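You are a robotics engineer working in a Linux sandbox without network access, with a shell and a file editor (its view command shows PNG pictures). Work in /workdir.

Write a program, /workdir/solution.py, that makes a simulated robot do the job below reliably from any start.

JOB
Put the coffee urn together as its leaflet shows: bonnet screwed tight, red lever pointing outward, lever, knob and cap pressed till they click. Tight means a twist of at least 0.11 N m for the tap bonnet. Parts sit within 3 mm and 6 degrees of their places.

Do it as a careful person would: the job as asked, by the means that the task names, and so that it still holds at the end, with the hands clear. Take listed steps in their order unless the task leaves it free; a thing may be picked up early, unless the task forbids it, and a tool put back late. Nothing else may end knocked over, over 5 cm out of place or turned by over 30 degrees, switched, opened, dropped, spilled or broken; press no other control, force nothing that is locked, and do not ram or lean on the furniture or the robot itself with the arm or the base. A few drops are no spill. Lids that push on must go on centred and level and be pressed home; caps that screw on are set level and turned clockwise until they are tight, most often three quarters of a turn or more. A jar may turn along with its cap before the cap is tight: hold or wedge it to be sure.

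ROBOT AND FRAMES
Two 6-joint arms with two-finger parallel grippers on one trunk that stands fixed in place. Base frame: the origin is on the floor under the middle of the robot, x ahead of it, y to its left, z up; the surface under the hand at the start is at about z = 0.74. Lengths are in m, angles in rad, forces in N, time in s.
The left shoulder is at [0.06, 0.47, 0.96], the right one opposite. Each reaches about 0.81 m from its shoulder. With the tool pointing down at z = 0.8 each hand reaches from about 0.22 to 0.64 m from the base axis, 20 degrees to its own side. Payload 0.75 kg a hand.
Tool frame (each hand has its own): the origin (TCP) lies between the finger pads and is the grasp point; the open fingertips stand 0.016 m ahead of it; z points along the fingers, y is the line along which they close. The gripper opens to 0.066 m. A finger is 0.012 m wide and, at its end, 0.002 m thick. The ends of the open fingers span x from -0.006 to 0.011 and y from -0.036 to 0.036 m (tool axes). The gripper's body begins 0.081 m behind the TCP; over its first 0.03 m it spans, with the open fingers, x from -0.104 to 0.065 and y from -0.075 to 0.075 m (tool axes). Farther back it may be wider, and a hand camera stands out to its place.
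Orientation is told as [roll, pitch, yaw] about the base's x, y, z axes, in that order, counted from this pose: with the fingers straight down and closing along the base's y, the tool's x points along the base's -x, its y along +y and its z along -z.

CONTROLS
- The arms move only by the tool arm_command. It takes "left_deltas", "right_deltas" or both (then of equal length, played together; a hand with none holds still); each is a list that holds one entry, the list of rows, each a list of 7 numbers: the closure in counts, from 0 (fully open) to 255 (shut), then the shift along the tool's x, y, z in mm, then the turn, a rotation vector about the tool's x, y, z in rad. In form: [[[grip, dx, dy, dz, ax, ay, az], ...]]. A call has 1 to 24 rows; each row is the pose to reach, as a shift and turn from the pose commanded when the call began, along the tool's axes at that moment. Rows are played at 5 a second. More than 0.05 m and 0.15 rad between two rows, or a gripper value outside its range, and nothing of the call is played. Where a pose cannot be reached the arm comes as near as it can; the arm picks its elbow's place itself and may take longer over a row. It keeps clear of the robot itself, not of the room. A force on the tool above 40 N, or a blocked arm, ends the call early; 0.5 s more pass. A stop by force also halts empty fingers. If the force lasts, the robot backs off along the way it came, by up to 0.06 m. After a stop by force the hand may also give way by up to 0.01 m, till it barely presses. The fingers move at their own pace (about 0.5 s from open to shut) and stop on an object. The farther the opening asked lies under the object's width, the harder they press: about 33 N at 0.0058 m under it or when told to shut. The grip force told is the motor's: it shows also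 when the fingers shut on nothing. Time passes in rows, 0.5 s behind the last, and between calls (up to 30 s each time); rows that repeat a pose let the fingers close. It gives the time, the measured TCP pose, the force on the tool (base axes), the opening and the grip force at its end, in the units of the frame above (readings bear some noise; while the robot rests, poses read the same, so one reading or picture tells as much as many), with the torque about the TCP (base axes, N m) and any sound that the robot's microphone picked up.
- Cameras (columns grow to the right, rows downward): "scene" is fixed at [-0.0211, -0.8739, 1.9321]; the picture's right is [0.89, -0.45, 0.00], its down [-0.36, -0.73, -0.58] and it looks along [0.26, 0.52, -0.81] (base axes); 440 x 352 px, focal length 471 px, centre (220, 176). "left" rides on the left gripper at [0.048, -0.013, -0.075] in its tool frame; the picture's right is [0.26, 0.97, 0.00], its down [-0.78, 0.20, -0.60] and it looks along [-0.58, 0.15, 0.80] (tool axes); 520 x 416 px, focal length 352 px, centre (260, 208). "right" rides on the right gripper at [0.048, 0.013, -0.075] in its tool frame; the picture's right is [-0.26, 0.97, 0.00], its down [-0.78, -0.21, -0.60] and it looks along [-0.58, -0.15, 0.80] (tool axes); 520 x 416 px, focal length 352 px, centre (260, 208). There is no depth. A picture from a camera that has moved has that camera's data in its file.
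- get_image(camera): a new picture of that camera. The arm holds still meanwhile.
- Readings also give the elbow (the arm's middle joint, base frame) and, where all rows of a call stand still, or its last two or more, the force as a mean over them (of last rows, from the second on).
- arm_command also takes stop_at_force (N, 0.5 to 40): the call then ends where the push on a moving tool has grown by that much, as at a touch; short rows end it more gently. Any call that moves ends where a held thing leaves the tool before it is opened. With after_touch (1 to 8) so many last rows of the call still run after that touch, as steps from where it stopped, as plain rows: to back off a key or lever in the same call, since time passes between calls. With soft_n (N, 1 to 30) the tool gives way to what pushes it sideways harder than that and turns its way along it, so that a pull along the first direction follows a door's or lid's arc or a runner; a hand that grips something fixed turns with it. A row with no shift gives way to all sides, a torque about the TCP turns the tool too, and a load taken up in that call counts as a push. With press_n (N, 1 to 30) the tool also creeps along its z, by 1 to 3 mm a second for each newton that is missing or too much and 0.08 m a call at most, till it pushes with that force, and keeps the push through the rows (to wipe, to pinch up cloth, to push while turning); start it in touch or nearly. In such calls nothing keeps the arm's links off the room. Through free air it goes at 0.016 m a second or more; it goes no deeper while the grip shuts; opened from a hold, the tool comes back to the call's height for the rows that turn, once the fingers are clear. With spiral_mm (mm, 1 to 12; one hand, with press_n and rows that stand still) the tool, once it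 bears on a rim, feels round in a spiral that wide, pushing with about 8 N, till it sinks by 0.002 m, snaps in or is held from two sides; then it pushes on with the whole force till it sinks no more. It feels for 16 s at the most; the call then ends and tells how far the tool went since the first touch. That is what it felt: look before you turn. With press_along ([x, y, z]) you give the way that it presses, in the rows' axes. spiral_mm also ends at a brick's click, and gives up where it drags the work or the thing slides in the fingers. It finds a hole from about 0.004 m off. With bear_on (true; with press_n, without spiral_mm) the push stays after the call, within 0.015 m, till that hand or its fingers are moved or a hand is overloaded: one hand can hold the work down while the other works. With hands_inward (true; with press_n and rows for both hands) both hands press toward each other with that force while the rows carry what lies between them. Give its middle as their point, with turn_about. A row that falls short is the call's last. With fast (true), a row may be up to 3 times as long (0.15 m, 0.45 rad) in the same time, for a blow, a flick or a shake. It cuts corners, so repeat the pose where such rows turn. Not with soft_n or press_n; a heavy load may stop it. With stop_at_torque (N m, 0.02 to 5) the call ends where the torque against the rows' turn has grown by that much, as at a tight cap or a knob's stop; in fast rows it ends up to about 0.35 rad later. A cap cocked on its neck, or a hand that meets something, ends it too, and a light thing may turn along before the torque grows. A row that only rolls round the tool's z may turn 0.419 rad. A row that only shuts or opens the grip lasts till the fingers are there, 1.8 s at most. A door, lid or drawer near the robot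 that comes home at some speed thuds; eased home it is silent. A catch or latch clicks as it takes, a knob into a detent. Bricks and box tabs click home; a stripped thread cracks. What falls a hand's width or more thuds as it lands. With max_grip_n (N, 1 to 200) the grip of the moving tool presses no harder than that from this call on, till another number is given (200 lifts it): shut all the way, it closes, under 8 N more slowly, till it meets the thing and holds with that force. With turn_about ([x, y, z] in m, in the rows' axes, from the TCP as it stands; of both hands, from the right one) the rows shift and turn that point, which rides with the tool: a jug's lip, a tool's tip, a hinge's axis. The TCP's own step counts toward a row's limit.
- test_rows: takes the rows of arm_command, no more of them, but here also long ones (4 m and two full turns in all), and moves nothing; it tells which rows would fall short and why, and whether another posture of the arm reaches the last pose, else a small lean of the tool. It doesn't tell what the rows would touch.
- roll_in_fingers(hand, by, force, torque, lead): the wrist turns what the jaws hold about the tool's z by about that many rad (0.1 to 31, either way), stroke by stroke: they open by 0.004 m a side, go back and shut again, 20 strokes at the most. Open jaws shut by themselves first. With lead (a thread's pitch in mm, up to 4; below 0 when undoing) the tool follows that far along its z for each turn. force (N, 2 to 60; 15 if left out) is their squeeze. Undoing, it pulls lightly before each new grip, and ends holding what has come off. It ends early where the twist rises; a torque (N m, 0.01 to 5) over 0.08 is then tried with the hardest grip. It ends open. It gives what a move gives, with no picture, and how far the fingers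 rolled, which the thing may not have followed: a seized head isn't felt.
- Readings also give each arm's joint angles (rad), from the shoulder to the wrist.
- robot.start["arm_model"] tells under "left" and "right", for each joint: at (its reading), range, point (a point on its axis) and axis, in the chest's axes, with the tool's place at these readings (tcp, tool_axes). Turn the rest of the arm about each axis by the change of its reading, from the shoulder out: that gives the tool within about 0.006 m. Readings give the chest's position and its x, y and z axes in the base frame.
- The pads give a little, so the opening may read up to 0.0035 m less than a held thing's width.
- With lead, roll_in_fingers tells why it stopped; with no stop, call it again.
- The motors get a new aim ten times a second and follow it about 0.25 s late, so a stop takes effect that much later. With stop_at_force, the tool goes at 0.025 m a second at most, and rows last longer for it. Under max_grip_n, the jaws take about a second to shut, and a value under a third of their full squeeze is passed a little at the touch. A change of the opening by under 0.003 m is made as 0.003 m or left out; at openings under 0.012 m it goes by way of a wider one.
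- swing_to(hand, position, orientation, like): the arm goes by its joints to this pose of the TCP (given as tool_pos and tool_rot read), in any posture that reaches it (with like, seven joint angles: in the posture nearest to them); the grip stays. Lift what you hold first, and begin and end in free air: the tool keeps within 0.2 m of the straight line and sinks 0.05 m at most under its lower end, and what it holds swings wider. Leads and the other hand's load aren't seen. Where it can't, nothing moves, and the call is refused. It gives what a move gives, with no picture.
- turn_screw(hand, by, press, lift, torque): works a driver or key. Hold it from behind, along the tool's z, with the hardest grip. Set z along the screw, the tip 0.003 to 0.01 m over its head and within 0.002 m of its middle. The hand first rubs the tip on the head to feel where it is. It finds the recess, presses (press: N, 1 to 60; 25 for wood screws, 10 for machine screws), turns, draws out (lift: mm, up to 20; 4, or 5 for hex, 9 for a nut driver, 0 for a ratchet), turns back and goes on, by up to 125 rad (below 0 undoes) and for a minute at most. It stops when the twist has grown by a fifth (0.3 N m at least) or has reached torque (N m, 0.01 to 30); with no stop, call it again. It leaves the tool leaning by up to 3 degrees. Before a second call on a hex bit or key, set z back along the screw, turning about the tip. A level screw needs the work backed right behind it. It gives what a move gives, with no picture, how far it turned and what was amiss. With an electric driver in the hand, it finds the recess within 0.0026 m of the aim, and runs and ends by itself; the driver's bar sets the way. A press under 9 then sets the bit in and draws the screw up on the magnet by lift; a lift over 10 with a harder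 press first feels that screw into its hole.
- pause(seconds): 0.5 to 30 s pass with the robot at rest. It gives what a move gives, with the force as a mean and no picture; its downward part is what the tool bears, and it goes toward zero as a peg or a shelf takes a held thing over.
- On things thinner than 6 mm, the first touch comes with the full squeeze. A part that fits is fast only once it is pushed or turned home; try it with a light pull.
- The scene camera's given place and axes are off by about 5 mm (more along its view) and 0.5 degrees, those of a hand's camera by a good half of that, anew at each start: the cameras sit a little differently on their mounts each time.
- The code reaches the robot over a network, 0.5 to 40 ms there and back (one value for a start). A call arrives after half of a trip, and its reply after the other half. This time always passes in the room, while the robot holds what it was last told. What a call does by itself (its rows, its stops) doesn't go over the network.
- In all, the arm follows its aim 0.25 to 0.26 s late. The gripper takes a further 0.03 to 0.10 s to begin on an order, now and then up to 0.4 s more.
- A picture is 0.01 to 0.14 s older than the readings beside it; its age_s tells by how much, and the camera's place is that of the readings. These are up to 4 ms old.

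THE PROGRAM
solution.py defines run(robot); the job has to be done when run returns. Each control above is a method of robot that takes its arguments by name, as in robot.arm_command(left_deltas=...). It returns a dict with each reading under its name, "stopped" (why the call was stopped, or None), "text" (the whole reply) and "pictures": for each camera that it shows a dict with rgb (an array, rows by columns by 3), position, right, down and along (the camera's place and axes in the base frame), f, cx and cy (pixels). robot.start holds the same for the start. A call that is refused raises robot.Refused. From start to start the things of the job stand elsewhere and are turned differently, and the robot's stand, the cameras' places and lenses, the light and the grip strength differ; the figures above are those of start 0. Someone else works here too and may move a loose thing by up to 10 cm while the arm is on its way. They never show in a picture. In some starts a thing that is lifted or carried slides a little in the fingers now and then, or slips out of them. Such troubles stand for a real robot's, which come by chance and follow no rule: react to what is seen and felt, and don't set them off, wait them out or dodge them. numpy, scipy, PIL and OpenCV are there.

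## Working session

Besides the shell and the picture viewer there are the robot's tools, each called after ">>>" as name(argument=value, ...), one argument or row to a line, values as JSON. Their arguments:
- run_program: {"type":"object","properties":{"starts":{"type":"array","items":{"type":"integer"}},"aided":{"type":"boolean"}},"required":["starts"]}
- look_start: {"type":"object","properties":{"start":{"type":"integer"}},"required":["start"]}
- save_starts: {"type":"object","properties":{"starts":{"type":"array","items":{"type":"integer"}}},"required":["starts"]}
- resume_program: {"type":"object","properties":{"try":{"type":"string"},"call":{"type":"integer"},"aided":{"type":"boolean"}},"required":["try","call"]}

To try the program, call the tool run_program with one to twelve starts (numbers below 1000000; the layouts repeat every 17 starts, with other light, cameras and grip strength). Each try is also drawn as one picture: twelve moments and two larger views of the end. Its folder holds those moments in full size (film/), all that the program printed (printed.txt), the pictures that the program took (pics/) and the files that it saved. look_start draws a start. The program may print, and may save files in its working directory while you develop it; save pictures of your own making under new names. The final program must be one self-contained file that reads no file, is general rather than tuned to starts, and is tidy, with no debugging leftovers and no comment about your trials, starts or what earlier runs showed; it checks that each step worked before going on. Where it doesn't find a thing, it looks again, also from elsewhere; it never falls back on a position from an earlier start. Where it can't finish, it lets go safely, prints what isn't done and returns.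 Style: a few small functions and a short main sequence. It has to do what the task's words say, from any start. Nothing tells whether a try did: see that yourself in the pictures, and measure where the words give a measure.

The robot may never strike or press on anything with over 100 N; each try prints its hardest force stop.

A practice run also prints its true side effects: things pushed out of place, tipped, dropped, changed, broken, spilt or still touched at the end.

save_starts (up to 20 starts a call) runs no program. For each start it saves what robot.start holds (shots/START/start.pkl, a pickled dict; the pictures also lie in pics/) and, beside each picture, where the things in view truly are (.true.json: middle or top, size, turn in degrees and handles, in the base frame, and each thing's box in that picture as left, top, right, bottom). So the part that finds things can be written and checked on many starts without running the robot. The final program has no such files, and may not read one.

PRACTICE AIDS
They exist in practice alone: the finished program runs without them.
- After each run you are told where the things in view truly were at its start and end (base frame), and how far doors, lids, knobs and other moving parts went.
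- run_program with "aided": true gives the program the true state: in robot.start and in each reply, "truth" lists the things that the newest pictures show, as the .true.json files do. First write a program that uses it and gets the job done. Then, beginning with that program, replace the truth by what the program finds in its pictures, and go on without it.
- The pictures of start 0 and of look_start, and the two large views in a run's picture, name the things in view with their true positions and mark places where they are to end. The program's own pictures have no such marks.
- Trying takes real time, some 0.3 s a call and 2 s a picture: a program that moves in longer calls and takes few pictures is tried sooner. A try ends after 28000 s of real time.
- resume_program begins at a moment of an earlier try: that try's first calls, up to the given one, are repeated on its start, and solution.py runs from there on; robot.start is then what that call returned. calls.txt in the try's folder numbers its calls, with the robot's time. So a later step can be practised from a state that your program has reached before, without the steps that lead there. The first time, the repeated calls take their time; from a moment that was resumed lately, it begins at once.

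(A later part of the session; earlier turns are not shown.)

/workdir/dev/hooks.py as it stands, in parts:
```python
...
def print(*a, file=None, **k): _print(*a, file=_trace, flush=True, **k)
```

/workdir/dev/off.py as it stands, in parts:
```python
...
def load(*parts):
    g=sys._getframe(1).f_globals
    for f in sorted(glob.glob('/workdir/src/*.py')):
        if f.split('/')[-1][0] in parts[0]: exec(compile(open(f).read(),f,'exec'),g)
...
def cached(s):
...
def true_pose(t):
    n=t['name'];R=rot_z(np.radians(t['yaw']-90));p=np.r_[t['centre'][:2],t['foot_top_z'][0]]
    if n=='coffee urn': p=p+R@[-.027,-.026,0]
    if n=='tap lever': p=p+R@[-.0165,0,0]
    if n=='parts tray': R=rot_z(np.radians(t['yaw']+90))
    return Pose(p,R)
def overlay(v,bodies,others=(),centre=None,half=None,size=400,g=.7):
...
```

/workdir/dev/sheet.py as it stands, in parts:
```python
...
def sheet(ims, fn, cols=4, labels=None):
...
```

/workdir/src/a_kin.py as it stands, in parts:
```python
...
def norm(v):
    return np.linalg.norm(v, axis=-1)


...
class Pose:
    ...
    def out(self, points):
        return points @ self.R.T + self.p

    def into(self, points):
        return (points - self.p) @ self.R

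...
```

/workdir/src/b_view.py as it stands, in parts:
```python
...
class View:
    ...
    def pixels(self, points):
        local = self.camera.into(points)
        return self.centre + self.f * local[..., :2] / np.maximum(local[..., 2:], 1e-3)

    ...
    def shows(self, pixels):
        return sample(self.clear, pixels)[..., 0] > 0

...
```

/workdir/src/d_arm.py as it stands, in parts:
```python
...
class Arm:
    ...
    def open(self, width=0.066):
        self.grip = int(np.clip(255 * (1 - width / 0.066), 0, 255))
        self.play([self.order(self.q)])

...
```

```bash
cd /workdir; cat src/g_skills.py; echo ------; cat dev/hooks.py; echo ------; cat dev/m3.py
```

```text
# ------------------------------------------------------------------ skills

PARKED = (0.25, 0.45, 1.08)
SURVEY = [(0.28, 0.20, 1.03, -0.3, -0.4), (0.50, 0.22, 1.03, 1.4, -0.4), (0.36, 0.25, 1.02, 0.9, 0.2), (0.43, 0.46, 1.01, 0.3, -0.4),
          (0.52, 0.39, 1.02, -1.1, -0.4), (0.25, 0.52, 1.02, -1.5, -0.4), (0.33, 0.28, 1.02, -0.9, 0.15)]


def station(arm, x, y, z, heading=0.0, tilt=0.0):
    """A pose given for the left arm, mirrored for the right one."""
    return hand_pose((x, arm.side * y, z), arm.side * heading, tilt)


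class Cell:
    """The two arms and what is known about the things on the table."""

    def __init__(self, robot):
        self.arms = [Arm(robot, "right"), Arm(robot, "left")]
        self.bodies = {}

    @property
    def urn(self):
        return self.bodies["urn"]

    def obstacles(self, arm):
        return Obstacles([body for body in self.bodies.values() if body is not arm.held])

    def travel(self, arm, goal):
        other = self.other(arm)
        if not other.steadying and not arm.steadying and norm(other.pose.p - station(other, *PARKED).p) > 0.02:
            self.park(other)
        for q in way_to(arm, goal, self.obstacles(arm)):
            arm.swing(q)

    def park(self, arm):
        for q in way_to(arm, station(arm, *PARKED), self.obstacles(arm)):
            arm.swing(q)

    def other(self, arm):
        return self.arms[arm is self.arms[0]]

    def reachable(self, arm, pose, near):
        q, like = arm.joints(pose), arm.joints(near)
        return joint_room(q) > 0 and np.abs(q - like).max() < 0.6 and self.obstacles(arm).room(arm, q, arm.width) > 1.5


def survey(arm):
    """Looks over the arm's half of the table and calibrates the arm on the way. Returns the views and the tray."""
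    views = []
    for pose in SURVEY:
        arm.swing(arm.joints(station(arm, *pose)))
        views.append(arm.look())
    arm.swing(arm.joints(station(arm, *PARKED)))
    calibrate_mount(arm, views)
    calibrate_colour(arm, views)
    for view in views:
        view.place()
        view.mask_fingers()
    return views, Body(f"{arm.name} tray", calibrate_arm(arm, views))


def aside(cell, arm, hand):
    """Hand poses to both sides of this one, as far as the arm can take them."""
    poses = []
    for sign in (1, -1):
        tries = [hand + sign * sideways * hand.R[:, 1] for sideways in (0.03, 0.02, 0.01)]
        poses.append(next((pose for pose in tries if cell.reachable(arm, pose, hand)), hand))
    return poses


def pick(cell, part, route):
    arm, fit, others = route.arm, FITS[part.name], list(cell.bodies.values())
    arm.open(opening(fit))
    above = stand_off(part.pose @ route.grasp)
    cell.travel(arm, max(aside(cell, arm, above), key=lambda pose: norm(pose.p - above.p)))
    views = [arm.look()]
    part.covariance = spread(3 * MM, 2 * MM, 0.01, 0.05)
    refit(part, views, others)
    arm.glide(stand_off(part.pose @ route.grasp, 0.9), stand_off(part.pose @ route.grasp, 0.3))
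    part.covariance = spread(1.5 * MM, 2 * MM, 0.01, 0.05)
    refit(part, views + [arm.look()], others)
    arm.settle(part.pose @ route.grasp, 0.0012)
    arm.close(fit.squeeze)
    if abs(arm.width - fit.width * MM) > 0.005:
        arm.open(opening(fit))
        arm.glide(stand_off(arm.pose))
        raise Trouble(f"missed the {part.name}")
    arm.held, arm.in_hand = part, arm.pose.inv() @ part.pose
    arm.in_hand.p[1] = 0
    arm.glide(arm.pose + 0.04 * UP)


def check_hold(arm, view, others=()):
    """Finds how the held part sits between the fingers."""
    part, tool = arm.held, arm.pose
    pinch = tool.out(FINGERTIP - [0, 0, 0.004])
    swing = np.r_[np.cross(tool.R[:, 1], part.pose.p - pinch), tool.R[:, 1]] * 0.015
    sideways = np.r_[tool.R[:, 1], 0, 0, 0] * MM
    part.covariance = spread(0.4 * MM, 1.0 * MM, 0.005, 0.05) + np.outer(swing, swing) + np.outer(sideways, sideways)
    quality = refit(part, [view], others)
    arm.in_hand = tool.inv() @ part.pose
    return quality


def release(arm):
    fit = FITS[arm.held.name]
    arm.held = None
    arm.open(opening(fit))
    arm.glide(stand_off(arm.pose))


def lower(arm, goal, step=0.003):
    """Lowers the hand toward its goal until something stops it."""
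    heights = [arm.pose.p[2] - goal.p[2]]
    while heights[-1] > 0.001 and (len(heights) < 3 or heights[-3] - heights[-1] > 0.5 * step):
        arm.glide(goal + max(heights[-1] - step, 0) * UP)
        heights.append(arm.pose.p[2] - goal.p[2])


def push(arm, goal, force):
    """Bears down with this force at the fingertips, keeping the hand above its goal."""
    hand = goal + max(arm.pose.p[2] - goal.p[2], 0) * UP
    q = arm.joints(hand, arm.q)
    aim = arm.order(q, arm.joints(hand + -0.003 * UP, q) - q, np.r_[force, np.cross(hand.R @ FINGERTIP, force)])
    arm.play([(arm.aim + aim) / 2, aim, aim])


def drive(arm, goal, most, brace=np.zeros(3)):
    """Pushes toward the goal, harder while nothing gives, until a click or the force `most`. Hard pushes lean along `brace`."""
    force, arm.clicked = 3.0, False
    for _ in range(40):
        before = arm.pose.p[2]
        push(arm, goal, -force * UP + 0.45 * max(force - 8, 0) * brace)
        if arm.clicked or arm.reply["stopped"] or arm.pose.p[2] < goal.p[2] + 0.001:
            break
        gained = (before - arm.pose.p[2]) / MM
        if force >= most and gained < 0.7:
            break
        force = np.clip(force + 3 - gained, 2, most)
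    arm.play([(arm.aim + arm.order(arm.q)) / 2, arm.order(arm.q)])


def set_down(cell, route):
    arm = route.arm
    goal = Pose(route.spot.p, route.spot.R @ rot_z(route.turn))
    cell.travel(arm, (goal + 0.04 * UP) @ arm.in_hand.inv())
    check_hold(arm, arm.look())
    arm.settle((goal + 0.006 * UP) @ arm.in_hand.inv())
    lower(arm, (goal + -0.004 * UP) @ arm.in_hand.inv())
    arm.held.pose = Pose(np.r_[arm.held.pose.p[:2], TABLE], rot_z(arm.held.pose.yaw))
    release(arm)


def scout(cell, arm, hand, guides):
    """Measures the urn and the given pieces of it, with the empty hand near the posture in which it will work."""
    urn = cell.urn
    arm.open()
    first, second = aside(cell, arm, hand)
    cell.travel(arm, first)
    views = [arm.look()]
    arm.glide(second)
    views.append(arm.look())
    urn.covariance = spread(4 * MM, 2.5 * MM, 0.003, 0.015)
    refit(urn, views)
    site, rest = urn.only(guides), urn.only(set(urn.pieces) - set(guides))
    site.covariance = spread(2.5 * MM, 2 * MM, 0.0005, 0.0005)
    refit(site, views, [rest])
    return site, rest


def fingertips_on(cell, arm, point):
    """The handiest pose in which the tips of the fingers rest on a point."""
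    obstacles = cell.obstacles(arm)

    def cost(hand):
        return strain(arm, [hand + 0.004 * UP, stand_off(hand)], 0.012, obstacles) + 2 * (hand.lean - np.pi)**2

    return min((hand_pose(point, heading, tilt) @ Pose((-0.007, 0, -0.016)) for heading in HEADINGS for tilt in TILTS[7:]), key=cost)


@contextlib.contextmanager
def steadied(cell, arm):
    """Keeps the urn from tipping: this hand bears on the handle opposite the gauge."""
    urn, before = cell.urn, cell.urn.pose
    hand, arm.steadying = before.inv() @ fingertips_on(cell, arm, before.out(HANDLE)), True
    try:
        scout(cell, arm, stand_off(before @ hand), ("pot",))
        hand, urn.pose = urn.pose @ hand, before
        arm.open(0.016)
        arm.glide(hand + 0.008 * UP)
        lower(arm, hand + -0.008 * UP)
        for force in (5, 10):
            push(arm, hand + -0.008 * UP, -force * UP)
        yield
    finally:
        arm.play([arm.order(arm.q)])
        arm.glide(arm.pose + 0.01 * UP, stand_off(arm.pose))
        arm.steadying = False
        cell.park(arm)
------


# ===== dev hooks
import pickle, time, copy
LOG = dict(views=[], fits=[], moves=[], notes=[])
TRUTH = {}
NAMES={'coffee urn':'urn','tap plunger':'plunger','tap spring':'spring','tap bonnet':'bonnet','tap lever':'lever','gauge seal':'seal','gauge tube':'tube','gauge cap':'cap','pump tube':'pump','grounds basket':'basket','water spreader':'spreader','urn lid':'lid','sight knob':'knob'}
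np.set_printoptions(precision=1, suppress=True, linewidth=200, floatmode='fixed')
def true_pose(t):
    n=t['name'];R=rot_z(np.radians(t['yaw']-90));p=np.r_[t['centre'][:2],t['foot_top_z'][0]]
    if n=='coffee urn': p=p+R@[-.027,-.026,0]
    if n=='tap lever': p=p+R@[-.0165,0,0]
    return Pose(p,R)
def plain(b): return dict(name=b.name, pose=(b.pose.p.copy(), b.pose.R.copy()), pieces={k:(v.p.copy(), v.R.copy()) for k,v in b.pieces.items()}, cov=b.covariance.copy())
def _look(self):
    r = self.robot.get_image(camera=self.name); pic = r['pictures'][self.name]
    v = View(self, pic); v.index = len(LOG['views'])
    for t in r.get('truth') or []:
        if t['name'] in NAMES: TRUTH[NAMES[t['name']]] = dict(t, view=v.index)
    LOG['views'].append(dict(arm=self.name, q=self.q, width=self.width, f=pic['f'], cx=pic['cx'], cy=pic['cy'], t=self.reply['t'], truth=r.get('truth'),
        jpg=cv2.imencode('.png', pic['rgb'])[1]))
    return v
Arm.look = _look
_refit = refit
VERBOSE = True
def refit(body, views, others=()):
    before = plain(body); p0 = body.pose; view = views[-1]
    q = _refit(body, views, others)
    import sys
    f = sys._getframe(1); tag = f.f_code.co_name
    LOG['fits'].append(dict(view=view.index, views=[v.index for v in views], tag=tag, before=before, after=plain(body), quality=q, others=[plain(o) for o in others if o is not body]))
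    if VERBOSE: print(f"  fit{len(LOG['fits'])-1} v{view.index} {tag} {'+'.join(list(body.pieces)[:2])} q{q:.2f} d", p0.twist_to(body.pose)*[1e3,1e3,1e3,57.3,57.3,57.3])
    return q
_play = Arm.play
def play(self, aims, **options):
    q0 = self.q; _play(self, aims, **options); r = self.reply; n = self.name
    extra = [l for l in r['text'].split('\n') if not l.startswith(('t:', 'left_', 'right_', 'chest', 'left joints allow', 'right joints allow')) and l.strip()]
    LOG['moves'].append(dict(arm=n, q0=q0, aims=np.array(aims), q=self.q, trim=self.trim.copy(), F=r[n+'_contact_force'], T=r[n+'_wrist_torque'], t=r['t'], w=self.width, g=r[n+'_grasp_force'], extra=extra, held=self.held and self.held.name))
    extra = [l for l in extra if 'picture' not in l.lower() and not l.startswith(('truth', 'stops so far'))]
    if extra or r['stopped']: print('  TEXT', r['t'], r['stopped'], [e[:150] for e in extra[:3]])
Arm.play = play
def dump(cell):
    LOG['cal'] = {a.name: dict(zero=a.zero, shift=a.shift, mount=(a.mount.p, a.mount.R), table_colour=a.table_colour) for a in cell.arms}
    pickle.dump(LOG, open('log.pkl', 'wb'))
def force(arm): return np.array(arm.reply[arm.name+'_contact_force'])
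_print, _trace = print, open('trace.txt', 'w')
def print(*a, file=None, **k): _print(*a, file=_trace, flush=True, **k)
------
import traceback, os
def glance(arm, site, rest, sigma=1.2):
    view = arm.look()
    if arm.held: check_hold(arm, view, [site, rest])
    site.covariance = spread(sigma * MM, 0.8 * MM, 0.0005, 0.0005)
    refit(site, [view], [rest] + [arm.held] * bool(arm.held))
def truth(name):
    t = TRUTH[name]; u = TRUTH['urn']; up = true_pose(u)
    print('   TRUTH', name, f"v{t['view']}/{len(LOG['views'])-1}", 'z', (np.array(t['foot_top_z'])-TABLE)*1000, 'lat', up.into(np.array(t['centre']))[:2]*1000, 'tilt', t['tilt'], 'urn', up.p*1000, u['yaw'], u['tilt'])
_push = push
def push(arm, goal, force_):
    _push(arm, goal, force_); print(f'  push {arm.name[0]} {-force_[2]:.0f} left', (arm.pose.p - goal.p) * 1000, 'F', force(arm))
def mech(cell, name):
    part, fit = cell.bodies[name], FITS[name]
    print('==', name, time.strftime('%X'))
    for _ in range(3):
        route = plan(cell.arms, part, cell.urn, list(cell.bodies.values()))
        print(' route', route.arm.name, round(route.cost, 1), 'tilt', round(np.degrees(np.arctan2(-route.grasp.R[2,0], -route.grasp.R[2,2]))), route.spot and route.spot.p*1000)
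        if route.cost == np.inf: raise Trouble('no route')
        if not route.spot: break
        pick(cell, part, route); set_down(cell, route)
    arm = route.arm
    hand = cell.urn.pose @ fit.at(fit.entry + 8) @ Pose(R=rot_z(route.turn)) @ route.grasp
    site, rest = scout(cell, arm, stand_off(hand + -(fit.hold - 10) * MM * UP * (name == 'tube') * 0.6 + -min(fit.hold, 30) * MM * UP * (name != 'tube'), 0.7), fit.guides)
    pick(cell, part, route)
    print(' width', round(arm.width*1000,1), arm.reply[arm.name+'_grasp_force'])
    goal = lambda h: site.pose @ fit.at(h) @ Pose(R=rot_z(route.turn))
    hand = lambda h: goal(h) @ arm.in_hand.inv()
    height = lambda: site.pose.into(part.pose.p)[2]*1000
    lat = lambda: (part.pose.p-goal(height()).p)[:2]*1000
    def rep(tag): print(f' {tag} h {height():.1f} lat', lat(), f'lean {np.degrees(part.pose.lean):.1f} F', force(arm))
    cell.travel(arm, hand(fit.arrive))
    check_hold(arm, arm.look(), [site, rest])
    arm.settle(hand(fit.entry + 6))
    glance(arm, site, rest)
    arm.settle(hand(fit.entry + 3)); rep('hover')
    lower(arm, hand(fit.seat + fit.drop - 4)); rep('lowered')
    arm.look(); truth(name)
    if name == 'tube': drive(arm, hand(fit.seat - 4), fit.press); rep('driven')
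    if name == 'cap':
        with steadied(cell, cell.other(arm)):
            drive(arm, hand(fit.seat - 6), fit.press); rep('driven'); arm.look(); truth(name)
    if name != 'seal': arm.settle(hand(height())); rep('centred')
    release(arm); arm.look(); truth(name)
    del cell.bodies[name]
    if name == 'seal':
        cell.urn.pieces[name] = site.pieces[name] = fit.at(56)
        top = lambda h: site.pose.out(fit.at(h + 26.5).p)
        grasp = site.pose.inv() @ fingertips_on(cell, arm, top(56)); print(' tamp lean', np.degrees(np.pi - grasp.lean))
        arm.open(WIDTH); arm.settle(site.pose @ grasp + 0.006 * UP); glance(arm, site, rest); arm.settle(site.pose @ grasp + 0.003 * UP)
        with steadied(cell, cell.other(arm)):
            low = site.pose @ grasp + -0.015 * UP
            lower(arm, low); print(' touch', (arm.pose.p - low.p) * 1000); arm.look(); truth(name)
            drive(arm, low, 24); arm.look(); truth(name)
        arm.glide(arm.pose + 0.01 * UP, stand_off(arm.pose)); arm.open(); arm.look(); truth(name)
    cell.urn.pieces[name] = fit.at(fit.seat)
def run(robot):
    global WIDTH
    cell = Cell(robot)
    try:
        for arm in cell.arms: arm.swing(arm.joints(station(arm, *PARKED)))
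        for arm in cell.arms:
            views, tray = survey(arm); cell.bodies[tray.name] = tray
        for n, t in TRUTH.items(): cell.bodies[n] = Body(n, true_pose(t))
        WIDTH = 0.012 if int(os.getcwd()[-1]) % 2 else 0.0135
        for name in ['seal', 'tube', 'cap']: mech(cell, name)
    except Exception: traceback.print_exc(file=__import__('sys').stdout)
    dump(cell)
    print('.\n' * 1500)
```

```bash
cd /workdir; cat dev/m1.py; echo -----; cat dev/off.py; echo -----; cat dev/t7.py; echo -----; cat dev/t14.py; echo ----; cat dev/rl.py; echo ----; cat dev/cr.py; echo; cat dev/lay.py
```

```text
import traceback, os
def glance(arm, site, rest, sigma=1.2):
    view = arm.look(); check_hold(arm, view, [site, rest])
    site.covariance = spread(sigma * MM, 0.8 * MM, 0.0005, 0.0005)
    refit(site, [view], [rest, arm.held])
def truth(name):
    t = TRUTH[name]; u = TRUTH['urn']; up = true_pose(u)
    print('   TRUTH', name, f"v{t['view']}/{len(LOG['views'])-1}", 'z', (np.array(t['foot_top_z'])-TABLE)*1000, 'lat', up.into(np.array(t['centre']))[:2]*1000, 'tilt', t['tilt'], 'yaw', t['yaw']-u['yaw'], 'urn', up.p*1000, u['yaw'], u['tilt'], u['foot_top_z'])
def mech(cell, name):
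    part, fit = cell.bodies[name], FITS[name]
    print('==', name, time.strftime('%X'))
    for _ in range(3):
        route = plan(cell.arms, part, cell.urn, list(cell.bodies.values()))
        print(' route', route.arm.name, round(route.cost, 1), 'tilt', round(np.degrees(np.arctan2(-route.grasp.R[2,0], -route.grasp.R[2,2]))), route.spot and route.spot.p*1000)
        if route.cost == np.inf: raise Trouble('no route')
        if not route.spot: break
        pick(cell, part, route); set_down(cell, route)
    arm = route.arm
    site, rest = scout(cell, name, route)
    pick(cell, part, route)
    print(' width', round(arm.width*1000,1), arm.reply[arm.name+'_grasp_force'])
    goal = lambda h: site.pose @ fit.at(h) @ Pose(R=rot_z(route.turn))
    hand = lambda h: goal(h) @ arm.in_hand.inv()
    height = lambda: site.pose.into(part.pose.p)[2]*1000
    lat = lambda: (part.pose.p-goal(height()).p)[:2]*1000
    def rep(tag): print(f' {tag} h {height():.1f} lat', lat(), f'lean {np.degrees(part.pose.lean):.1f} F', force(arm), 'T', np.array(arm.reply[arm.name+'_wrist_torque'])*100)
    cell.travel(arm, hand(fit.arrive))
    check_hold(arm, arm.look(), [site, rest])
    arm.settle(hand(fit.entry + 6)); rep('hover')
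    sighted = fit.site != POT or name == 'knob'
    floor = next((h for h in np.arange(fit.seat - 8, fit.entry) if cell.obstacles(arm).room(arm, arm.joints(hand(h), arm.q), arm.width) > 0.6), fit.entry)
    print(' floor', floor)
    for k in range(7):
        if sighted and k < 3: glance(arm, site, rest)
        elif k: site.pose += 0.002 * rot_z(2.4 * k)[:, 0]
        arm.settle(hand(fit.entry + 3)); rep('hover')
        left = lower(arm, goal(floor)); rep('lowered')
        if height() < fit.entry - 2.5 or name == 'pump': break
        arm.look(); truth(name)
        push(arm, hand(floor), -5 * UP, part.pose.p); rep('push 5')
        if height() < fit.entry - 2.5 or (fit.press and k == 1): break
        arm.glide(arm.pose + 0.005 * UP)
    arm.look(); truth(name)
    inward = -unit(goal(0).p - site.pose.p) * (fit.site != POT)
    if fit.press:
        if name == 'seal': arm.close(6)
        for F in (4, 8, 12, 16, 20, 24, 28):
            push(arm, hand(floor), -F * UP + inward * max(F - 8, 0) * 0.45, part.pose.p + 0.015 * UP); rep(f'push {F}')
            if F in (12, 20, 28): arm.look(); truth(name)
            if 'click' in arm.reply['text'] or norm(lat()) > 7 or height() < fit.seat - 8: break
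        arm.play([arm.order(arm.q)] * 2); rep('ease')
    elif name == 'bonnet': screw(cell, arm, part, rep)
    elif name != 'spring':
        push(arm, hand(floor), -4 * UP, part.pose.p); rep('push 4'); arm.play([arm.order(arm.q)] * 2)
    release(arm); arm.look(); truth(name)
    del cell.bodies[name]
    t = TRUTH[name]; z = (t['foot_top_z'][0]-TABLE)*1000
    if norm(true_pose(TRUTH['urn']).into(true_pose(t).p)[:2] - np.array(fit.site) * MM) > 0.008: raise Trouble('not placed')
    cell.urn.pieces[name] = fit.at(z)
    for nxt, f in FITS.items():
        if (name, nxt) in (('seal', 'tube'), ('tube', 'cap'), ('pump', 'basket'), ('pump', 'spreader'), ('lid', 'knob')):
            d = z + SHAPES[name][0].top * 1000 - f.entry; f.entry += d; f.seat += d; f.arrive += d
def screw(cell, arm, part, rep):
    fit = FITS['bonnet']; centre = part.pose.p.copy(); mid = arm.pose; tight = 0
    push(arm, mid + -0.02 * UP, -6 * UP, part.pose.p); rep('push 6')
    for k in range(22):
        a0 = 0 if k == 0 else SCREW_STROKE
        for a in np.linspace(a0, -SCREW_STROKE, 3)[1:]:
            q = arm.q; z = arm.pose.p[2] - mid.p[2]; aims = []
            for b in np.linspace(wrap(arm.pose.yaw - mid.yaw), a, 6)[1:]:
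                before, q = q, arm.joints(mid.turned(b, centre) + z * UP, q); aims.append(arm.order(q, q - before, np.r_[-5 * UP, 0, 0, 0]))
            arm.play(aims + aims[-1:] * 2, stop_at_torque=0.3); got = wrap(arm.pose.yaw-mid.yaw); rep(f'turn {k} {np.degrees(a):.0f} got {np.degrees(got):.1f}')
            if arm.reply['stopped']: tight += 1; break
        arm.play([arm.order(arm.q)] * 2); z = arm.pose.p[2] - mid.p[2]
        arm.open(opening(fit))
        if tight >= 2: return
        arm.glide(*[mid.turned(a, centre) + z * UP for a in np.linspace(wrap(arm.pose.yaw - mid.yaw), SCREW_STROKE, 7)[1:]]); arm.settle(mid.turned(SCREW_STROKE, centre) + z * UP, 0.0012)
        arm.look(); truth('bonnet')
        arm.close(fit.squeeze)
GROUPS = dict(tap=['plunger', 'spring', 'bonnet', 'lever'], gauge=['seal', 'tube', 'cap'], pot=['pump', 'basket', 'spreader', 'lid', 'knob'])
def run(robot):
    cell = Cell(robot)
    try:
        for arm in cell.arms: arm.swing(arm.joints(station(arm, *PARKED)))
        for arm in cell.arms:
            views, tray = survey(arm); cell.bodies[tray.name] = tray
        for n, t in TRUTH.items(): cell.bodies[n] = Body(n, true_pose(t))
        u = TRUTH['urn']['centre']; print('cwd', os.getcwd(), u)
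        for group in ORDER(u):
            for name in GROUPS[group]:
                try: mech(cell, name)
                except Trouble as e:
                    print('TROUBLE', e)
                    for arm in cell.arms:
                        if arm.held: release(arm)
                    break
    except Exception: traceback.print_exc(file=__import__('sys').stdout)
    dump(cell)
    print('.\n' * 12)
def ORDER(u):
    near = lambda x, y: abs(u[0] * 1000 - x) + abs(u[1] * 1000 - y) < 5
    if near(543, -79) or near(500, -106): return ['tap']
    if near(509, 16): return ['gauge', 'pot']
    return ['pot', 'gauge']
-----
from data import *; from sheet import *
import glob,time
def load(*parts):
    g=sys._getframe(1).f_globals
    for f in sorted(glob.glob('/workdir/src/*.py')):
        if f.split('/')[-1][0] in parts[0]: exec(compile(open(f).read(),f,'exec'),g)
load('abc')
class FakeArm:
    def __init__(s,name):
        s.name=name;s.side=1 if name=='left' else -1;s.zero=np.zeros(6);s.shift=np.zeros(3);s.mount=nominal_mount(s.side)
    def take(s,r):
        n=s.name;s.read=Pose(r[n+'_tool_pos'],Rotation.from_euler('xyz',r[n+'_tool_rot']).as_matrix()@FINGERS_DOWN);s.q=inverse(s.side,s.read,np.delete(r[n+'_joint angles'],2));s.width=r[n+'_gripper_width']
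    def pose_at(s,q): return forward(s.side,q+s.zero)+s.shift
def views_of(L,arm):
    V=[]
    for l in L:
        if l['arm']==arm.name: arm.take(l['r']);V.append(View(arm,l['pic']))
    return V
def dots(im,uv,col=(255,255,0),scale=1,rad=0):
    for u,v in uv:
        if abs(u)<5000 and abs(v)<5000: cv2.circle(im,(int(round((u+.5)*scale-.5)),int(round((v+.5)*scale-.5))),rad,col,-1)

def calibrated(L,n):
    a=FakeArm(n);V=views_of(L,a);calibrate_mount(a,V);calibrate_colour(a,V)
    for v in V: v.place();v.mask_fingers()
    return a,V,calibrate_arm(a,V)
def cached(s):
    import os
    L=survey(s);fn=f'/tmp/cal{s}.pkl';out={}
    if not os.path.exists(fn):
        d={}
        for n in('right','left'):
            a,V,t=calibrated(L,n);d[n]=(a.zero,a.shift,a.mount.p,a.mount.R,a.table_colour,t.p,t.R)
        pickle.dump(d,open(fn,'wb'))
    for n,d in pickle.load(open(fn,'rb')).items():
        a=FakeArm(n);a.zero,a.shift,a.mount,a.table_colour=d[0],d[1],Pose(d[2],d[3]),d[4];out[n]=(a,views_of(L,a),Pose(d[5],d[6]))
    return out,truth(L)
NAMES={'coffee urn':'urn','tap plunger':'plunger','tap spring':'spring','tap bonnet':'bonnet','tap lever':'lever','gauge seal':'seal','gauge tube':'tube','gauge cap':'cap','pump tube':'pump','grounds basket':'basket','water spreader':'spreader','urn lid':'lid','sight knob':'knob','parts tray':'right tray','parts tray L':'left tray'}
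def true_pose(t):
    n=t['name'];R=rot_z(np.radians(t['yaw']-90));p=np.r_[t['centre'][:2],t['foot_top_z'][0]]
    if n=='coffee urn': p=p+R@[-.027,-.026,0]
    if n=='tap lever': p=p+R@[-.0165,0,0]
    if n=='parts tray': R=rot_z(np.radians(t['yaw']+90))
    return Pose(p,R)
def overlay(v,bodies,others=(),centre=None,half=None,size=400,g=.7):
    if centre is None: M=np.array([[-1.,0,519],[0,-1,415]]);wh=(520,416);k=1
    else:
        c=v.pixels(centre);k=size/2/(v.f*half/v.camera.into(centre)[2]);M=np.array([[-k,0,size/2+c[0]*k],[0,-k,size/2+c[1]*k]]);wh=(size,size)
    im=cv2.warpAffine(gam(v.rgb,g),M,wh,flags=cv2.INTER_CUBIC)
    for b in bodies:
        uv=v.pixels(b.edges(v,[o for o in others if o is not b],3.5)[0]);dots(im,uv[v.shows(uv)]@M[:,:2].T+M[:,2],rad=int(k>3))
    return im
-----
from off import *
load('de')
class A(Arm):
    def __init__(s,name): s.name=name;s.side=1 if name=='left' else -1;s.zero=np.zeros(6);s.shift=np.zeros(3);s.held=None
def scene(s):
    T=truth(survey(s));B={}
    for k,t in T.items():
        if k in NAMES:
            p=true_pose(t)
            if t['tilt']==90: p=Pose(np.array(t['centre'])-.013*rot_z(np.radians(t['yaw']))[:,0],rot_z(np.radians(t['yaw']))@rot_y(np.pi/2))
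            B[NAMES[k]]=Body(NAMES[k],p)
    return B
if __name__=='__main__':
  arms=[A('right'),A('left')]
  for s in map(int,sys.argv[1:]):
    B=scene(s);urn=B['urn'];t0=time.time();out=[]
    for n,f in FITS.items():
        if n in B:
            for k in range(2):
                r=plan(arms,B[n],urn,list(B.values()));h=B[n].pose@r.grasp
                tilt=np.degrees(np.arctan2(-r.grasp.R[2,0],-r.grasp.R[2,2]))
                g=(r.spot or urn.pose@f.at(f.seat))@Pose(R=rot_z(r.turn))
                out.append(f"{n[:4]} {r.arm.name[0]}{tilt:.0f} c{r.cost:.1f}"+('*' if r.spot else ''))
                if r.spot is None: break
                B[n].pose=g
            del B[n]
        urn.pieces[n]=f.at(f.seat)
    print(s%17,' | '.join(out),f'{time.time()-t0:.0f}s',flush=True)
-----
from off import *
load('def')
LEFT=('lid','spreader','knob')
for s in map(int,sys.argv[1:]):
    out,T=cached(s);T={NAMES.get(k,k):t for k,t in T.items()};t0=time.time();res=[]
    trays=[Body(n+' tray',out[n][2]) for n in out]
    S=Search(out['right'][1]+out['left'][1],trays);t1=time.time()
    sc,urn=S.urn(None,(.38,-.2),(.66,.2));tp=true_pose(T['urn']);res.append(f"urn {sc:.2f} {norm(urn.pose.p-tp.p)*1e3:.0f} {np.degrees(wrap(urn.pose.yaw-tp.yaw)):.0f} t{time.time()-t1:.0f}")
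    for n in out:
        S=Search(out[n][1],trays,[urn])
        for name in MARKS:
            if (name in LEFT)!=(n=='left'): continue
            box=((.18,-.66),(.72,-.08)) if n=='right' else ((.18,.08),(.72,.62))
            t1=time.time();sc,b=S.part(name,*box,lying=T[name]['tilt']>45)
            c=b.pose.out(UP*SHAPES[name][0].top/2+[.0165*(name=='lever'),0,0]) if b.pose else np.zeros(3)
            e=norm((c-T[name]['centre'])[:2])*1e3
            if b.pose: S.explain(b)
            sc2,_=S.part(name,*box,lying=T[name]['tilt']>45) if name!='tube' else (0,0)
            res.append(f"{name[:3]} {sc*100:.0f}/{sc2*100:.0f}"+(f" !!{e:.0f}" if e>8 else ''))
    print(s,'|'.join(res),f'{time.time()-t0:.0f}s',flush=True)
----
from off import *
load('deg')
class Run:
    def __init__(s,name):
        s.dir=sorted(glob.glob(f'/workdir/runs/{name}*'))[-1];s.L=pickle.load(open(s.dir+'/log.pkl','rb'));s.cache={}
    def arm(s,n):
        a=Arm.__new__(Arm);c=s.L['cal'][n];a.name=n;a.side=1 if n=='left' else -1;a.zero=c['zero'];a.shift=c['shift'];a.mount=Pose(*c['mount']);a.table_colour=c['table_colour'];a.held=None;return a
    def view(s,i):
        if i not in s.cache:
            d=s.L['views'][i];a=s.arm(d['arm']);a.q=d['q'];a.width=d['width']
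            v=View(a,dict(d,rgb=cv2.imdecode(d['jpg'],1)));v.truth={NAMES.get(t['name'],t['name']):t for t in d['truth'] or []};v.index=i;s.cache[i]=v
        return s.cache[i]
    def body(s,d):
        b=Body(d['name'],Pose(*d['pose']),{k:Pose(*v) for k,v in d['pieces'].items()});b.covariance=d['cov'];return b
    def fit(s,i):
        f=s.L['fits'][i];return s.view(f['view']),s.body(f['before']),s.body(f['after']),[s.body(o) for o in f['others']],f
    def show(s,i,size=390,which='after',full=False):
        v,b0,b1,o,f=s.fit(i);b=b1 if which=='after' else b0
        if full or 'urn' in b.pieces: im=cv2.resize(overlay(v,[b],o),(size,size*4//5),interpolation=cv2.INTER_AREA)
        else:
            P=b.edges(v,o)[0];P=P if len(P) else b.pose.p[None];c=(P.max(0)+P.min(0))/2;im=overlay(v,[b],o,c,max(.018,.6*norm(P.max(0)-P.min(0))),size)
        return im,f"{i} {f['tag'][-8:]} {list(b.pieces)[-1]} {f['quality']:.2f}"
    def raw(s,i,size=390): return cv2.resize(gam(s.view(i).rgb)[::-1,::-1],(size,size*4//5),interpolation=cv2.INTER_AREA),f'v{i}'
if __name__=='__main__':
    r=Run(sys.argv[1]);A=sys.argv[2:];size=520 if len(A)<=3 else 390 if len(A)<=8 else 310
    o=[r.raw(int(a[1:]),size) if a[0]=='v' else r.show(int(a[1:]),size,full=True) if a[0]=='F' else r.show(int(a[1:]),size,'before') if a[0]=='b' else r.show(int(a),size) for a in A]
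    sheet([x[0] for x in o],'/workdir/view/a.png',min(len(A),1560//size),[x[1] for x in o])
----
from rl import *
def crop(r,i,name,half=.035,size=300,dz=0):
    v=r.view(i);t=v.truth[name];c=np.array(t['centre'])+dz*UP
    return overlay(v,[],[],c,half,size),f'v{i} {name}'
if __name__=='__main__':
    o=[]
    for a in sys.argv[2:]:
        run,name,ids=a.split(':');r=Run(run)
        o+=[crop(r,int(i),name,float(sys.argv[1])) for i in ids.split(',')]
    sheet([x[0] for x in o],'/workdir/view/a.png',min(len(o),4),[x[1] for x in o])

import json,collections,numpy as np
T=collections.defaultdict(dict)
for s in range(17):
    for c in ['scene','left','right']:
        for t in json.load(open(f'/workdir/shots/{s}/pics/000_{c}.true.json'))['things']:
            n=t['name']
            if n=='parts tray': n+=' L' if t['centre'][1]>0 else ' R'
            T[s][n]=t
if __name__=='__main__':
    N=['coffee urn','tap plunger','tap spring','tap bonnet','tap lever','gauge seal','gauge tube','gauge cap','pump tube','grounds basket','water spreader','urn lid','sight knob']
    print(N)
    for s in range(17):
        print('%2d'%s,' '.join(('%3d,%4d'%(T[s][n]['centre'][0]*1000,T[s][n]['centre'][1]*1000)+('t%d'%T[s][n]['tilt'] if T[s][n]['tilt'] else '')).ljust(11) if n in T[s] else '-'.ljust(11) for n in N))
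```

```bash
cd /workdir; python3 dev/lay.py | cut -c1-260; ls runs | tail -20; ls runs/016*/ | head -30
```

```text
['coffee urn', 'tap plunger', 'tap spring', 'tap bonnet', 'tap lever', 'gauge seal', 'gauge tube', 'gauge cap', 'pump tube', 'grounds basket', 'water spreader', 'urn lid', 'sight knob']
 0 494, -76    406,-269    -           301,-550    274,-238    270,-444    455,-450    286,-401    371,-421    500,-320    286, 265t1  483, 267    336, 423   
 1 543, -79    248,-323    323,-480    350,-403    284,-243    292,-335    455,-450    349,-314    470,-542    515,-353    342, 244    491, 321    331, 404   
 2 417, -31    196,-442    -           452,-536    261,-287    303,-324    405,-450    367,-306    266,-442    450,-320    333, 241    480, 323    343, 400   
 3 518,-118    390,-335    290,-446    308,-587    254,-320t26 367,-392    455,-500    389,-521    551,-486    500,-370    360, 175    503, 263    345, 280   
 4 509,  16    368,-176    319,-286    295,-434    263,-156    288,-345    455,-350    451,-459    390,-432    500,-220    343, 399t6  501, 441    294, 507   
 5 536,  -1    408,-209    -           403,-355    311,-237    460,-510    455,-400    402,-256    323,-410    500,-270    317, 294t1  515, 353    270, 461   
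 6 500,-106    289,-320    330,-490    260,-524    238,-286    505,-580    405,-500    543,-524    482,-494    450,-370    279, 201    436, 260    247, 351   
 7 531, -44    246,-483    428,-531    561,-543    251,-249t9  411,-455    455,-450    286,-442    349,-468    481,-314    342, 245    503, 294    328, 383   
 8 502,  20    312,-197    451,-438    304,-354    311,-237    -           455,-400    383,-285    -           500,-270    390, 286    515, 397    360, 389   
 9 508, -15    440,-235    356,-246    434,-502    294,-402t15 650,-327    -           439,-358    587,-388    532,-284    378, 263    532, 330    -          
10 486,  -9    318,-276    318,-432    251,-526    257,-264t15 344,-541    405,-450    480,-528    293,-365    450,-320    307, 261t1  480, 342    338, 372   
11 496,  14    645,-229    397,-364    528,-486    351,-221t15 444,-419    505,-400    422,-281    570,-385    550,-270    365, 327t1  566, 377    424, 459   
12 547,  93    390,-185    303,-308    294,-374    311,-187    596,-277    455,-350    475,-385    554,-340    500,-220    295, 350t1  494, 423    269, 517t7 
13 556,  36    298,-222    621,-369    433,-281    330,-154    465,-372    505,-350    405,-451    648,-453    537,-251    362, 357t1  589, 384    371, 476   
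14 511, -61    360,-263    572,-403    324,-467    291,-239    381,-481    455,-450    271,-455    494,-544    500,-320    288, 275t1  482, 280    340, 413t6 
15 550, -11    353,-214    458,-427    341,-415    314,-181t9  425,-479t90 505,-400    492,-357    376,-341    550,-270    394, 332t1  576, 348    422, 453   
16 530, -79    248,-351    386,-434    391,-531    311,-287    404,-394    455,-450    335,-354    524,-451    500,-320    305, 262t1  482, 280    371, 425   
011_start25
011_start26
011_start27
011_start28
011_start29
011_start30
011_start31
011_start32
011_start33
012_start18
013_start18
014_start18
015_start18
015_start21
015_start23
015_start33
016_start18
016_start21
016_start29
016_start30
runs/016_start18/:
calls.txt
film
film.png
log.pkl
pics
printed.txt
solution.py

runs/016_start21/:
calls.txt
film
film.png
log.pkl
pics
printed.txt
solution.py

runs/016_start29/:
calls.txt
film
film.png
log.pkl
pics
printed.txt
solution.py

runs/016_start30/:
calls.txt
film
```

View /workdir/start0/pics/000_scene.png

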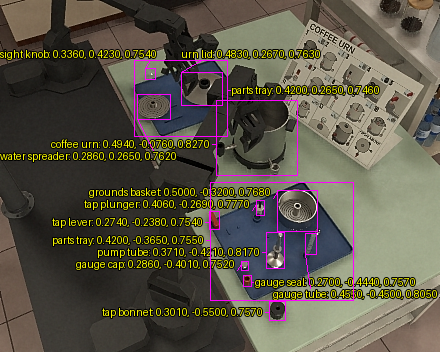

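```bash
cd /workdir/dev; cat data.py; (python3 t7.py 17 18 19 20 21 22 23 24 25 > /tmp/p1.txt &  python3 t7.py 26 27 28 29 30 31 32 33 > /tmp/p2.txt; wait); cat /tmp/p1.txt /tmp/p2.txt
```

```text
import sys,pickle,glob,re; sys.path.insert(0,'/workdir/dev')
import numpy as np
np.set_printoptions(precision=1,suppress=True,linewidth=220,floatmode='fixed')
def survey(s):
    return pickle.load(open(glob.glob(f'/workdir/runs/01[01]_start{s}/log.pkl')[0],'rb'))[0]
def truth(L):
    T={}
    for l in L:
        for t in l['truth']: T[t['name']+(' L' if t['name']=='parts tray' and t['centre'][1]>0 else '')]=t
    return T
0 plun r10 c0.3 | spri r20 c0.8 | bonn r20 c0.7 | leve r40 c4.2* | leve r10 c2.4 | seal r20 c0.7 | tube r10 c0.3 | cap r-0 c0.7 | pump r30 c0.8 | bask r20 c0.7 | spre l40 c1.3 | lid l40 c1.3 | knob l40 c1.3 16s
1 plun r10 c0.5 | spri r10 c0.6 | bonn r20 c0.7 | leve r10 c0.6 | seal r20 c0.6 | tube r10 c0.4 | cap r10 c0.4 | pump r40 c1.0 | bask r30 c1.0 | spre l50 c1.8 | lid l50 c2.0 | knob l50 c1.7 12s
2 plun r-60 cinf | spri r10 c0.3 | bonn r20 c0.6 | leve r-0 c0.7 | seal r20 c0.6 | tube r-0 c0.3 | cap r-0 c0.4 | pump r30 c0.6 | bask r20 c0.5 | spre l20 c0.5 | lid l20 c0.5 | knob l20 c0.6 17s
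3 plun r10 c0.3 | spri r10 c0.6 | bonn r20 c0.7 | leve r-60 cinf | seal r20 c0.7 | tube r10 c0.4 | cap r10 c0.4 | pump r30 c0.6 | bask r20 c0.5 | spre l50 c1.8 | lid l50 c2.1 | knob l50 c1.5 14s
4 plun r20 c0.6 | spri r20 c0.6 | bonn r30 c1.2 | leve r20 c1.7 | seal r20 c0.7 | tube r20 c0.5 | cap r20 c0.5 | pump r50 c1.8 | bask r40 c2.9 | spre l30 c1.0 | lid l30 c0.7 | knob l30 c0.9 12s
5 plun r20 c0.6 | spri r20 c0.8 | bonn r30 c1.0 | leve r40 c1.6 | seal r20 c0.6 | tube r20 c0.6 | cap r20 c0.5 | pump r50 c1.9 | bask r40 c3.2 | spre l40 c1.2 | lid l40 c1.2 | knob l-40 c1.8 14s
6 plun r10 c0.4 | spri r20 c0.8 | bonn r20 c0.7 | leve r-0 c0.8 | seal r20 c0.5 | tube r-0 c0.3 | cap r10 c1.1 | pump r30 c0.6 | bask r20 c0.6 | spre r40 c1.8 | lid l50 c1.8 | knob l50 c2.3 12s
7 plun r10 c0.6 | spri r20 c0.6 | bonn r20 c0.6 | leve r10 c0.6 | seal r40 c1.4 | tube r10 c0.4 | cap r20 c0.8 | pump r40 c1.4 | bask r30 c2.1 | spre l40 c1.3 | lid l40 c1.3 | knob l40 c1.3 11s
8 plun r30 c0.9 | spri r40 c1.9 | bonn r40 c2.0 | leve r40 c2.7 | seal r-60 c4.3 | tube r10 c0.3 | cap r10 c0.4 | pump r50 c1.9 | bask r40 c2.8 | spre l30 c0.8 | lid l30 c0.7 | knob l30 c0.7 15s
9 plun r20 c0.6 | spri r20 c0.8 | bonn r30 c1.8 | leve r-60 cinf | seal r30 c1.4 | tube r10 c0.3 | cap r10 c0.3 | pump r40 c1.5 | bask r-30 c2.8 | spre l30 c1.0 | lid l40 c1.2 | knob l40 c1.0 14s
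10 plun r10 c0.5 | spri r30 c1.2 | bonn r20 c0.9 | leve r-60 cinf | seal r20 c0.6 | tube r10 c0.4 | cap r10 c0.3 | pump r40 c1.1 | bask r30 c1.2 | spre l30 c0.8 | lid l30 c0.7 | knob l30 c0.8 15s
11 plun r30 c0.6 | spri r20 c0.8 | bonn r40 c1.9 | leve r-60 cinf | seal r20 c0.6 | tube r10 c0.3 | cap r10 c0.3 | pump r50 c1.8 | bask r40 c2.8 | spre l30 c0.8 | lid l30 c0.7 | knob l30 c0.7 14s
12 plun r40 c1.1 | spri r40 c1.5 | bonn r40 c2.5 | leve r20 c2.3* | leve l10 c0.3 | seal r30 c1.6 | tube r40 c1.0 | cap r50 c2.2 | pump r20 c1.9* | pump l30 c0.6 | bask r10 c2.1* | bask l20 c0.7 | spre l20 c0.6 | lid l20 c0.6 | knob l20 c0.9 22s
13 plun r30 c0.8 | spri r20 c2.7 | bonn r40 c1.5 | leve r40 c4.1* | leve r20 c2.1* | seal r30 c0.9 | tube r30 c0.8 | cap r30 c0.8 | pump r20 c2.2* | pump l40 c1.0 | bask r10 c2.4* | bask l30 c1.1 | spre l30 c0.9 | lid l30 c0.8 | knob l40 c1.0 24s
14 plun r10 c0.5 | spri r10 c0.7 | bonn r20 c0.9 | leve r-60 cinf | seal r20 c0.6 | tube r10 c0.3 | cap r-10 c0.7 | pump r40 c1.0 | bask r30 c0.9 | spre l40 c1.4 | lid l40 c1.6 | knob l50 c1.8 14s
15 plun r30 c0.8 | spri r30 c1.0 | bonn r30 c1.9 | leve r30 c1.5 | seal r60 c2.6 | tube r20 c0.5 | cap r20 c0.4 | pump r50 c1.8 | bask r40 c3.4 | spre l40 c1.3 | lid l40 c1.3 | knob l40 c1.2 14s
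16 plun r10 c0.5 | spri r10 c0.6 | bonn r20 c0.6 | leve r-0 c0.5 | seal r20 c0.6 | tube r10 c0.3 | cap r10 c0.4 | pump r40 c1.0 | bask r30 c0.9 | spre l50 c2.0 | lid l50 c2.0 | knob l50 c1.4 12s
```

```bash
cd /workdir/dev; cat > jumps.py <<'EOF'
import pickle,glob,numpy as np,sys
for f in sorted(sum([glob.glob(f'/workdir/runs/{a}*/log.pkl') for a in sys.argv[1:]],[])):
    L=pickle.load(open(f,'rb'))
    if not isinstance(L,dict): continue
    first={};out=[]
    for i,v in enumerate(L['views']):
        for t in v['truth'] or []:
            n=t['name']+('L' if t['name']=='parts tray' and t['centre'][1]>0 else '')
            c=np.array(t['centre'])
            if n in first:
                d=c-first[n]
                if np.linalg.norm(d[:2])>.006 and abs(d[2])<.006 and c[2]<.83: out.append(f"v{i} {n} {np.round(d*1e3)}")
            first[n]=c
    print(f.split('/')[-2],len(L['views']),out[:8])
EOF
python3 jumps.py 012 013 014 015 016
```

```text
012_start18 14 []
013_start18 150 ['v64 tap bonnet [6. 8. 0.]', 'v88 coffee urn [  9. -16.   0.]', 'v88 gauge seal [-32. -13.   1.]', 'v88 tap bonnet [34. 21.  0.]']
015_start18 71 []
015_start21 82 []
015_start23 71 ['v64 grounds basket [6. 1. 0.]']
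015_start33 70 []
016_start18 47 []
016_start21 28 ['v27 coffee urn [-7. -3.  0.]', 'v27 gauge seal [-17.  -4.   1.]']
016_start29 40 []
016_start30 47 []
```

```bash
cd /workdir/dev; cat > t15.py <<'EOF'
from off import *
load('def')
ims=[];lab=[]
for s in [17,20,24,26,27,28,30,31,32,19,25,21]:
    out,T=cached(s);a,V,tray=out['right'];n='tap plunger' if s==19 else 'gauge seal' if s==25 else 'tap lever';t=T[n];c=np.array(t['centre'])
    V2=[v for v in V if v.shows(v.pixels(c[None]+np.array([[0,0,0],[.02,0,0],[-.02,0,0],[0,.02,0],[0,-.02,0]]))).all()]
    v=min(V2,key=lambda v:norm(v.camera.p-c))
    ims.append(overlay(v,[],[],c,.05,290));lab.append(f"L{s%17} t{t['tilt']} z{t['foot_top_z'][0]*1e3-740:.0f}")
    print(s%17,len(V2),t['yaw'],t['foot_top_z'],tray.into(true_pose(t).p)*1e3)
sheet(ims,'/workdir/view/a.png',4,lab)
EOF
python3 t15.py
```

```text
0 3 176.0 [0.744, 0.764] [-144.3  111.0    4.0]
3 3 -80.0 [0.732, 0.773] [-152.8   99.9   -8.0]
7 2 49.0 [0.739, 0.767] [-181.4  127.7   -1.0]
9 3 -7.0 [0.731, 0.764] [-173.8  -70.1   -9.0]
10 2 20.0 [0.735, 0.768] [-118.3  117.4   -5.0]
11 3 79.0 [0.735, 0.768] [-132.6   96.8   -5.0]
13 3 -88.0 [0.744, 0.764] [-123.4  108.8    4.0]
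14 2 139.0 [0.744, 0.764] [-142.9  114.0    4.0]
15 3 4.0 [0.74, 0.768] [-155.6  150.6    0.0]
2 2 166.0 [0.74, 0.806] [-172.3  -75.6    0.0]
8 4 106.0 [0.736, 0.762] [195.4 -82.4  -4.0]
4 2 -113.0 [0.744, 0.764] [-145.6  106.3    4.0]
```

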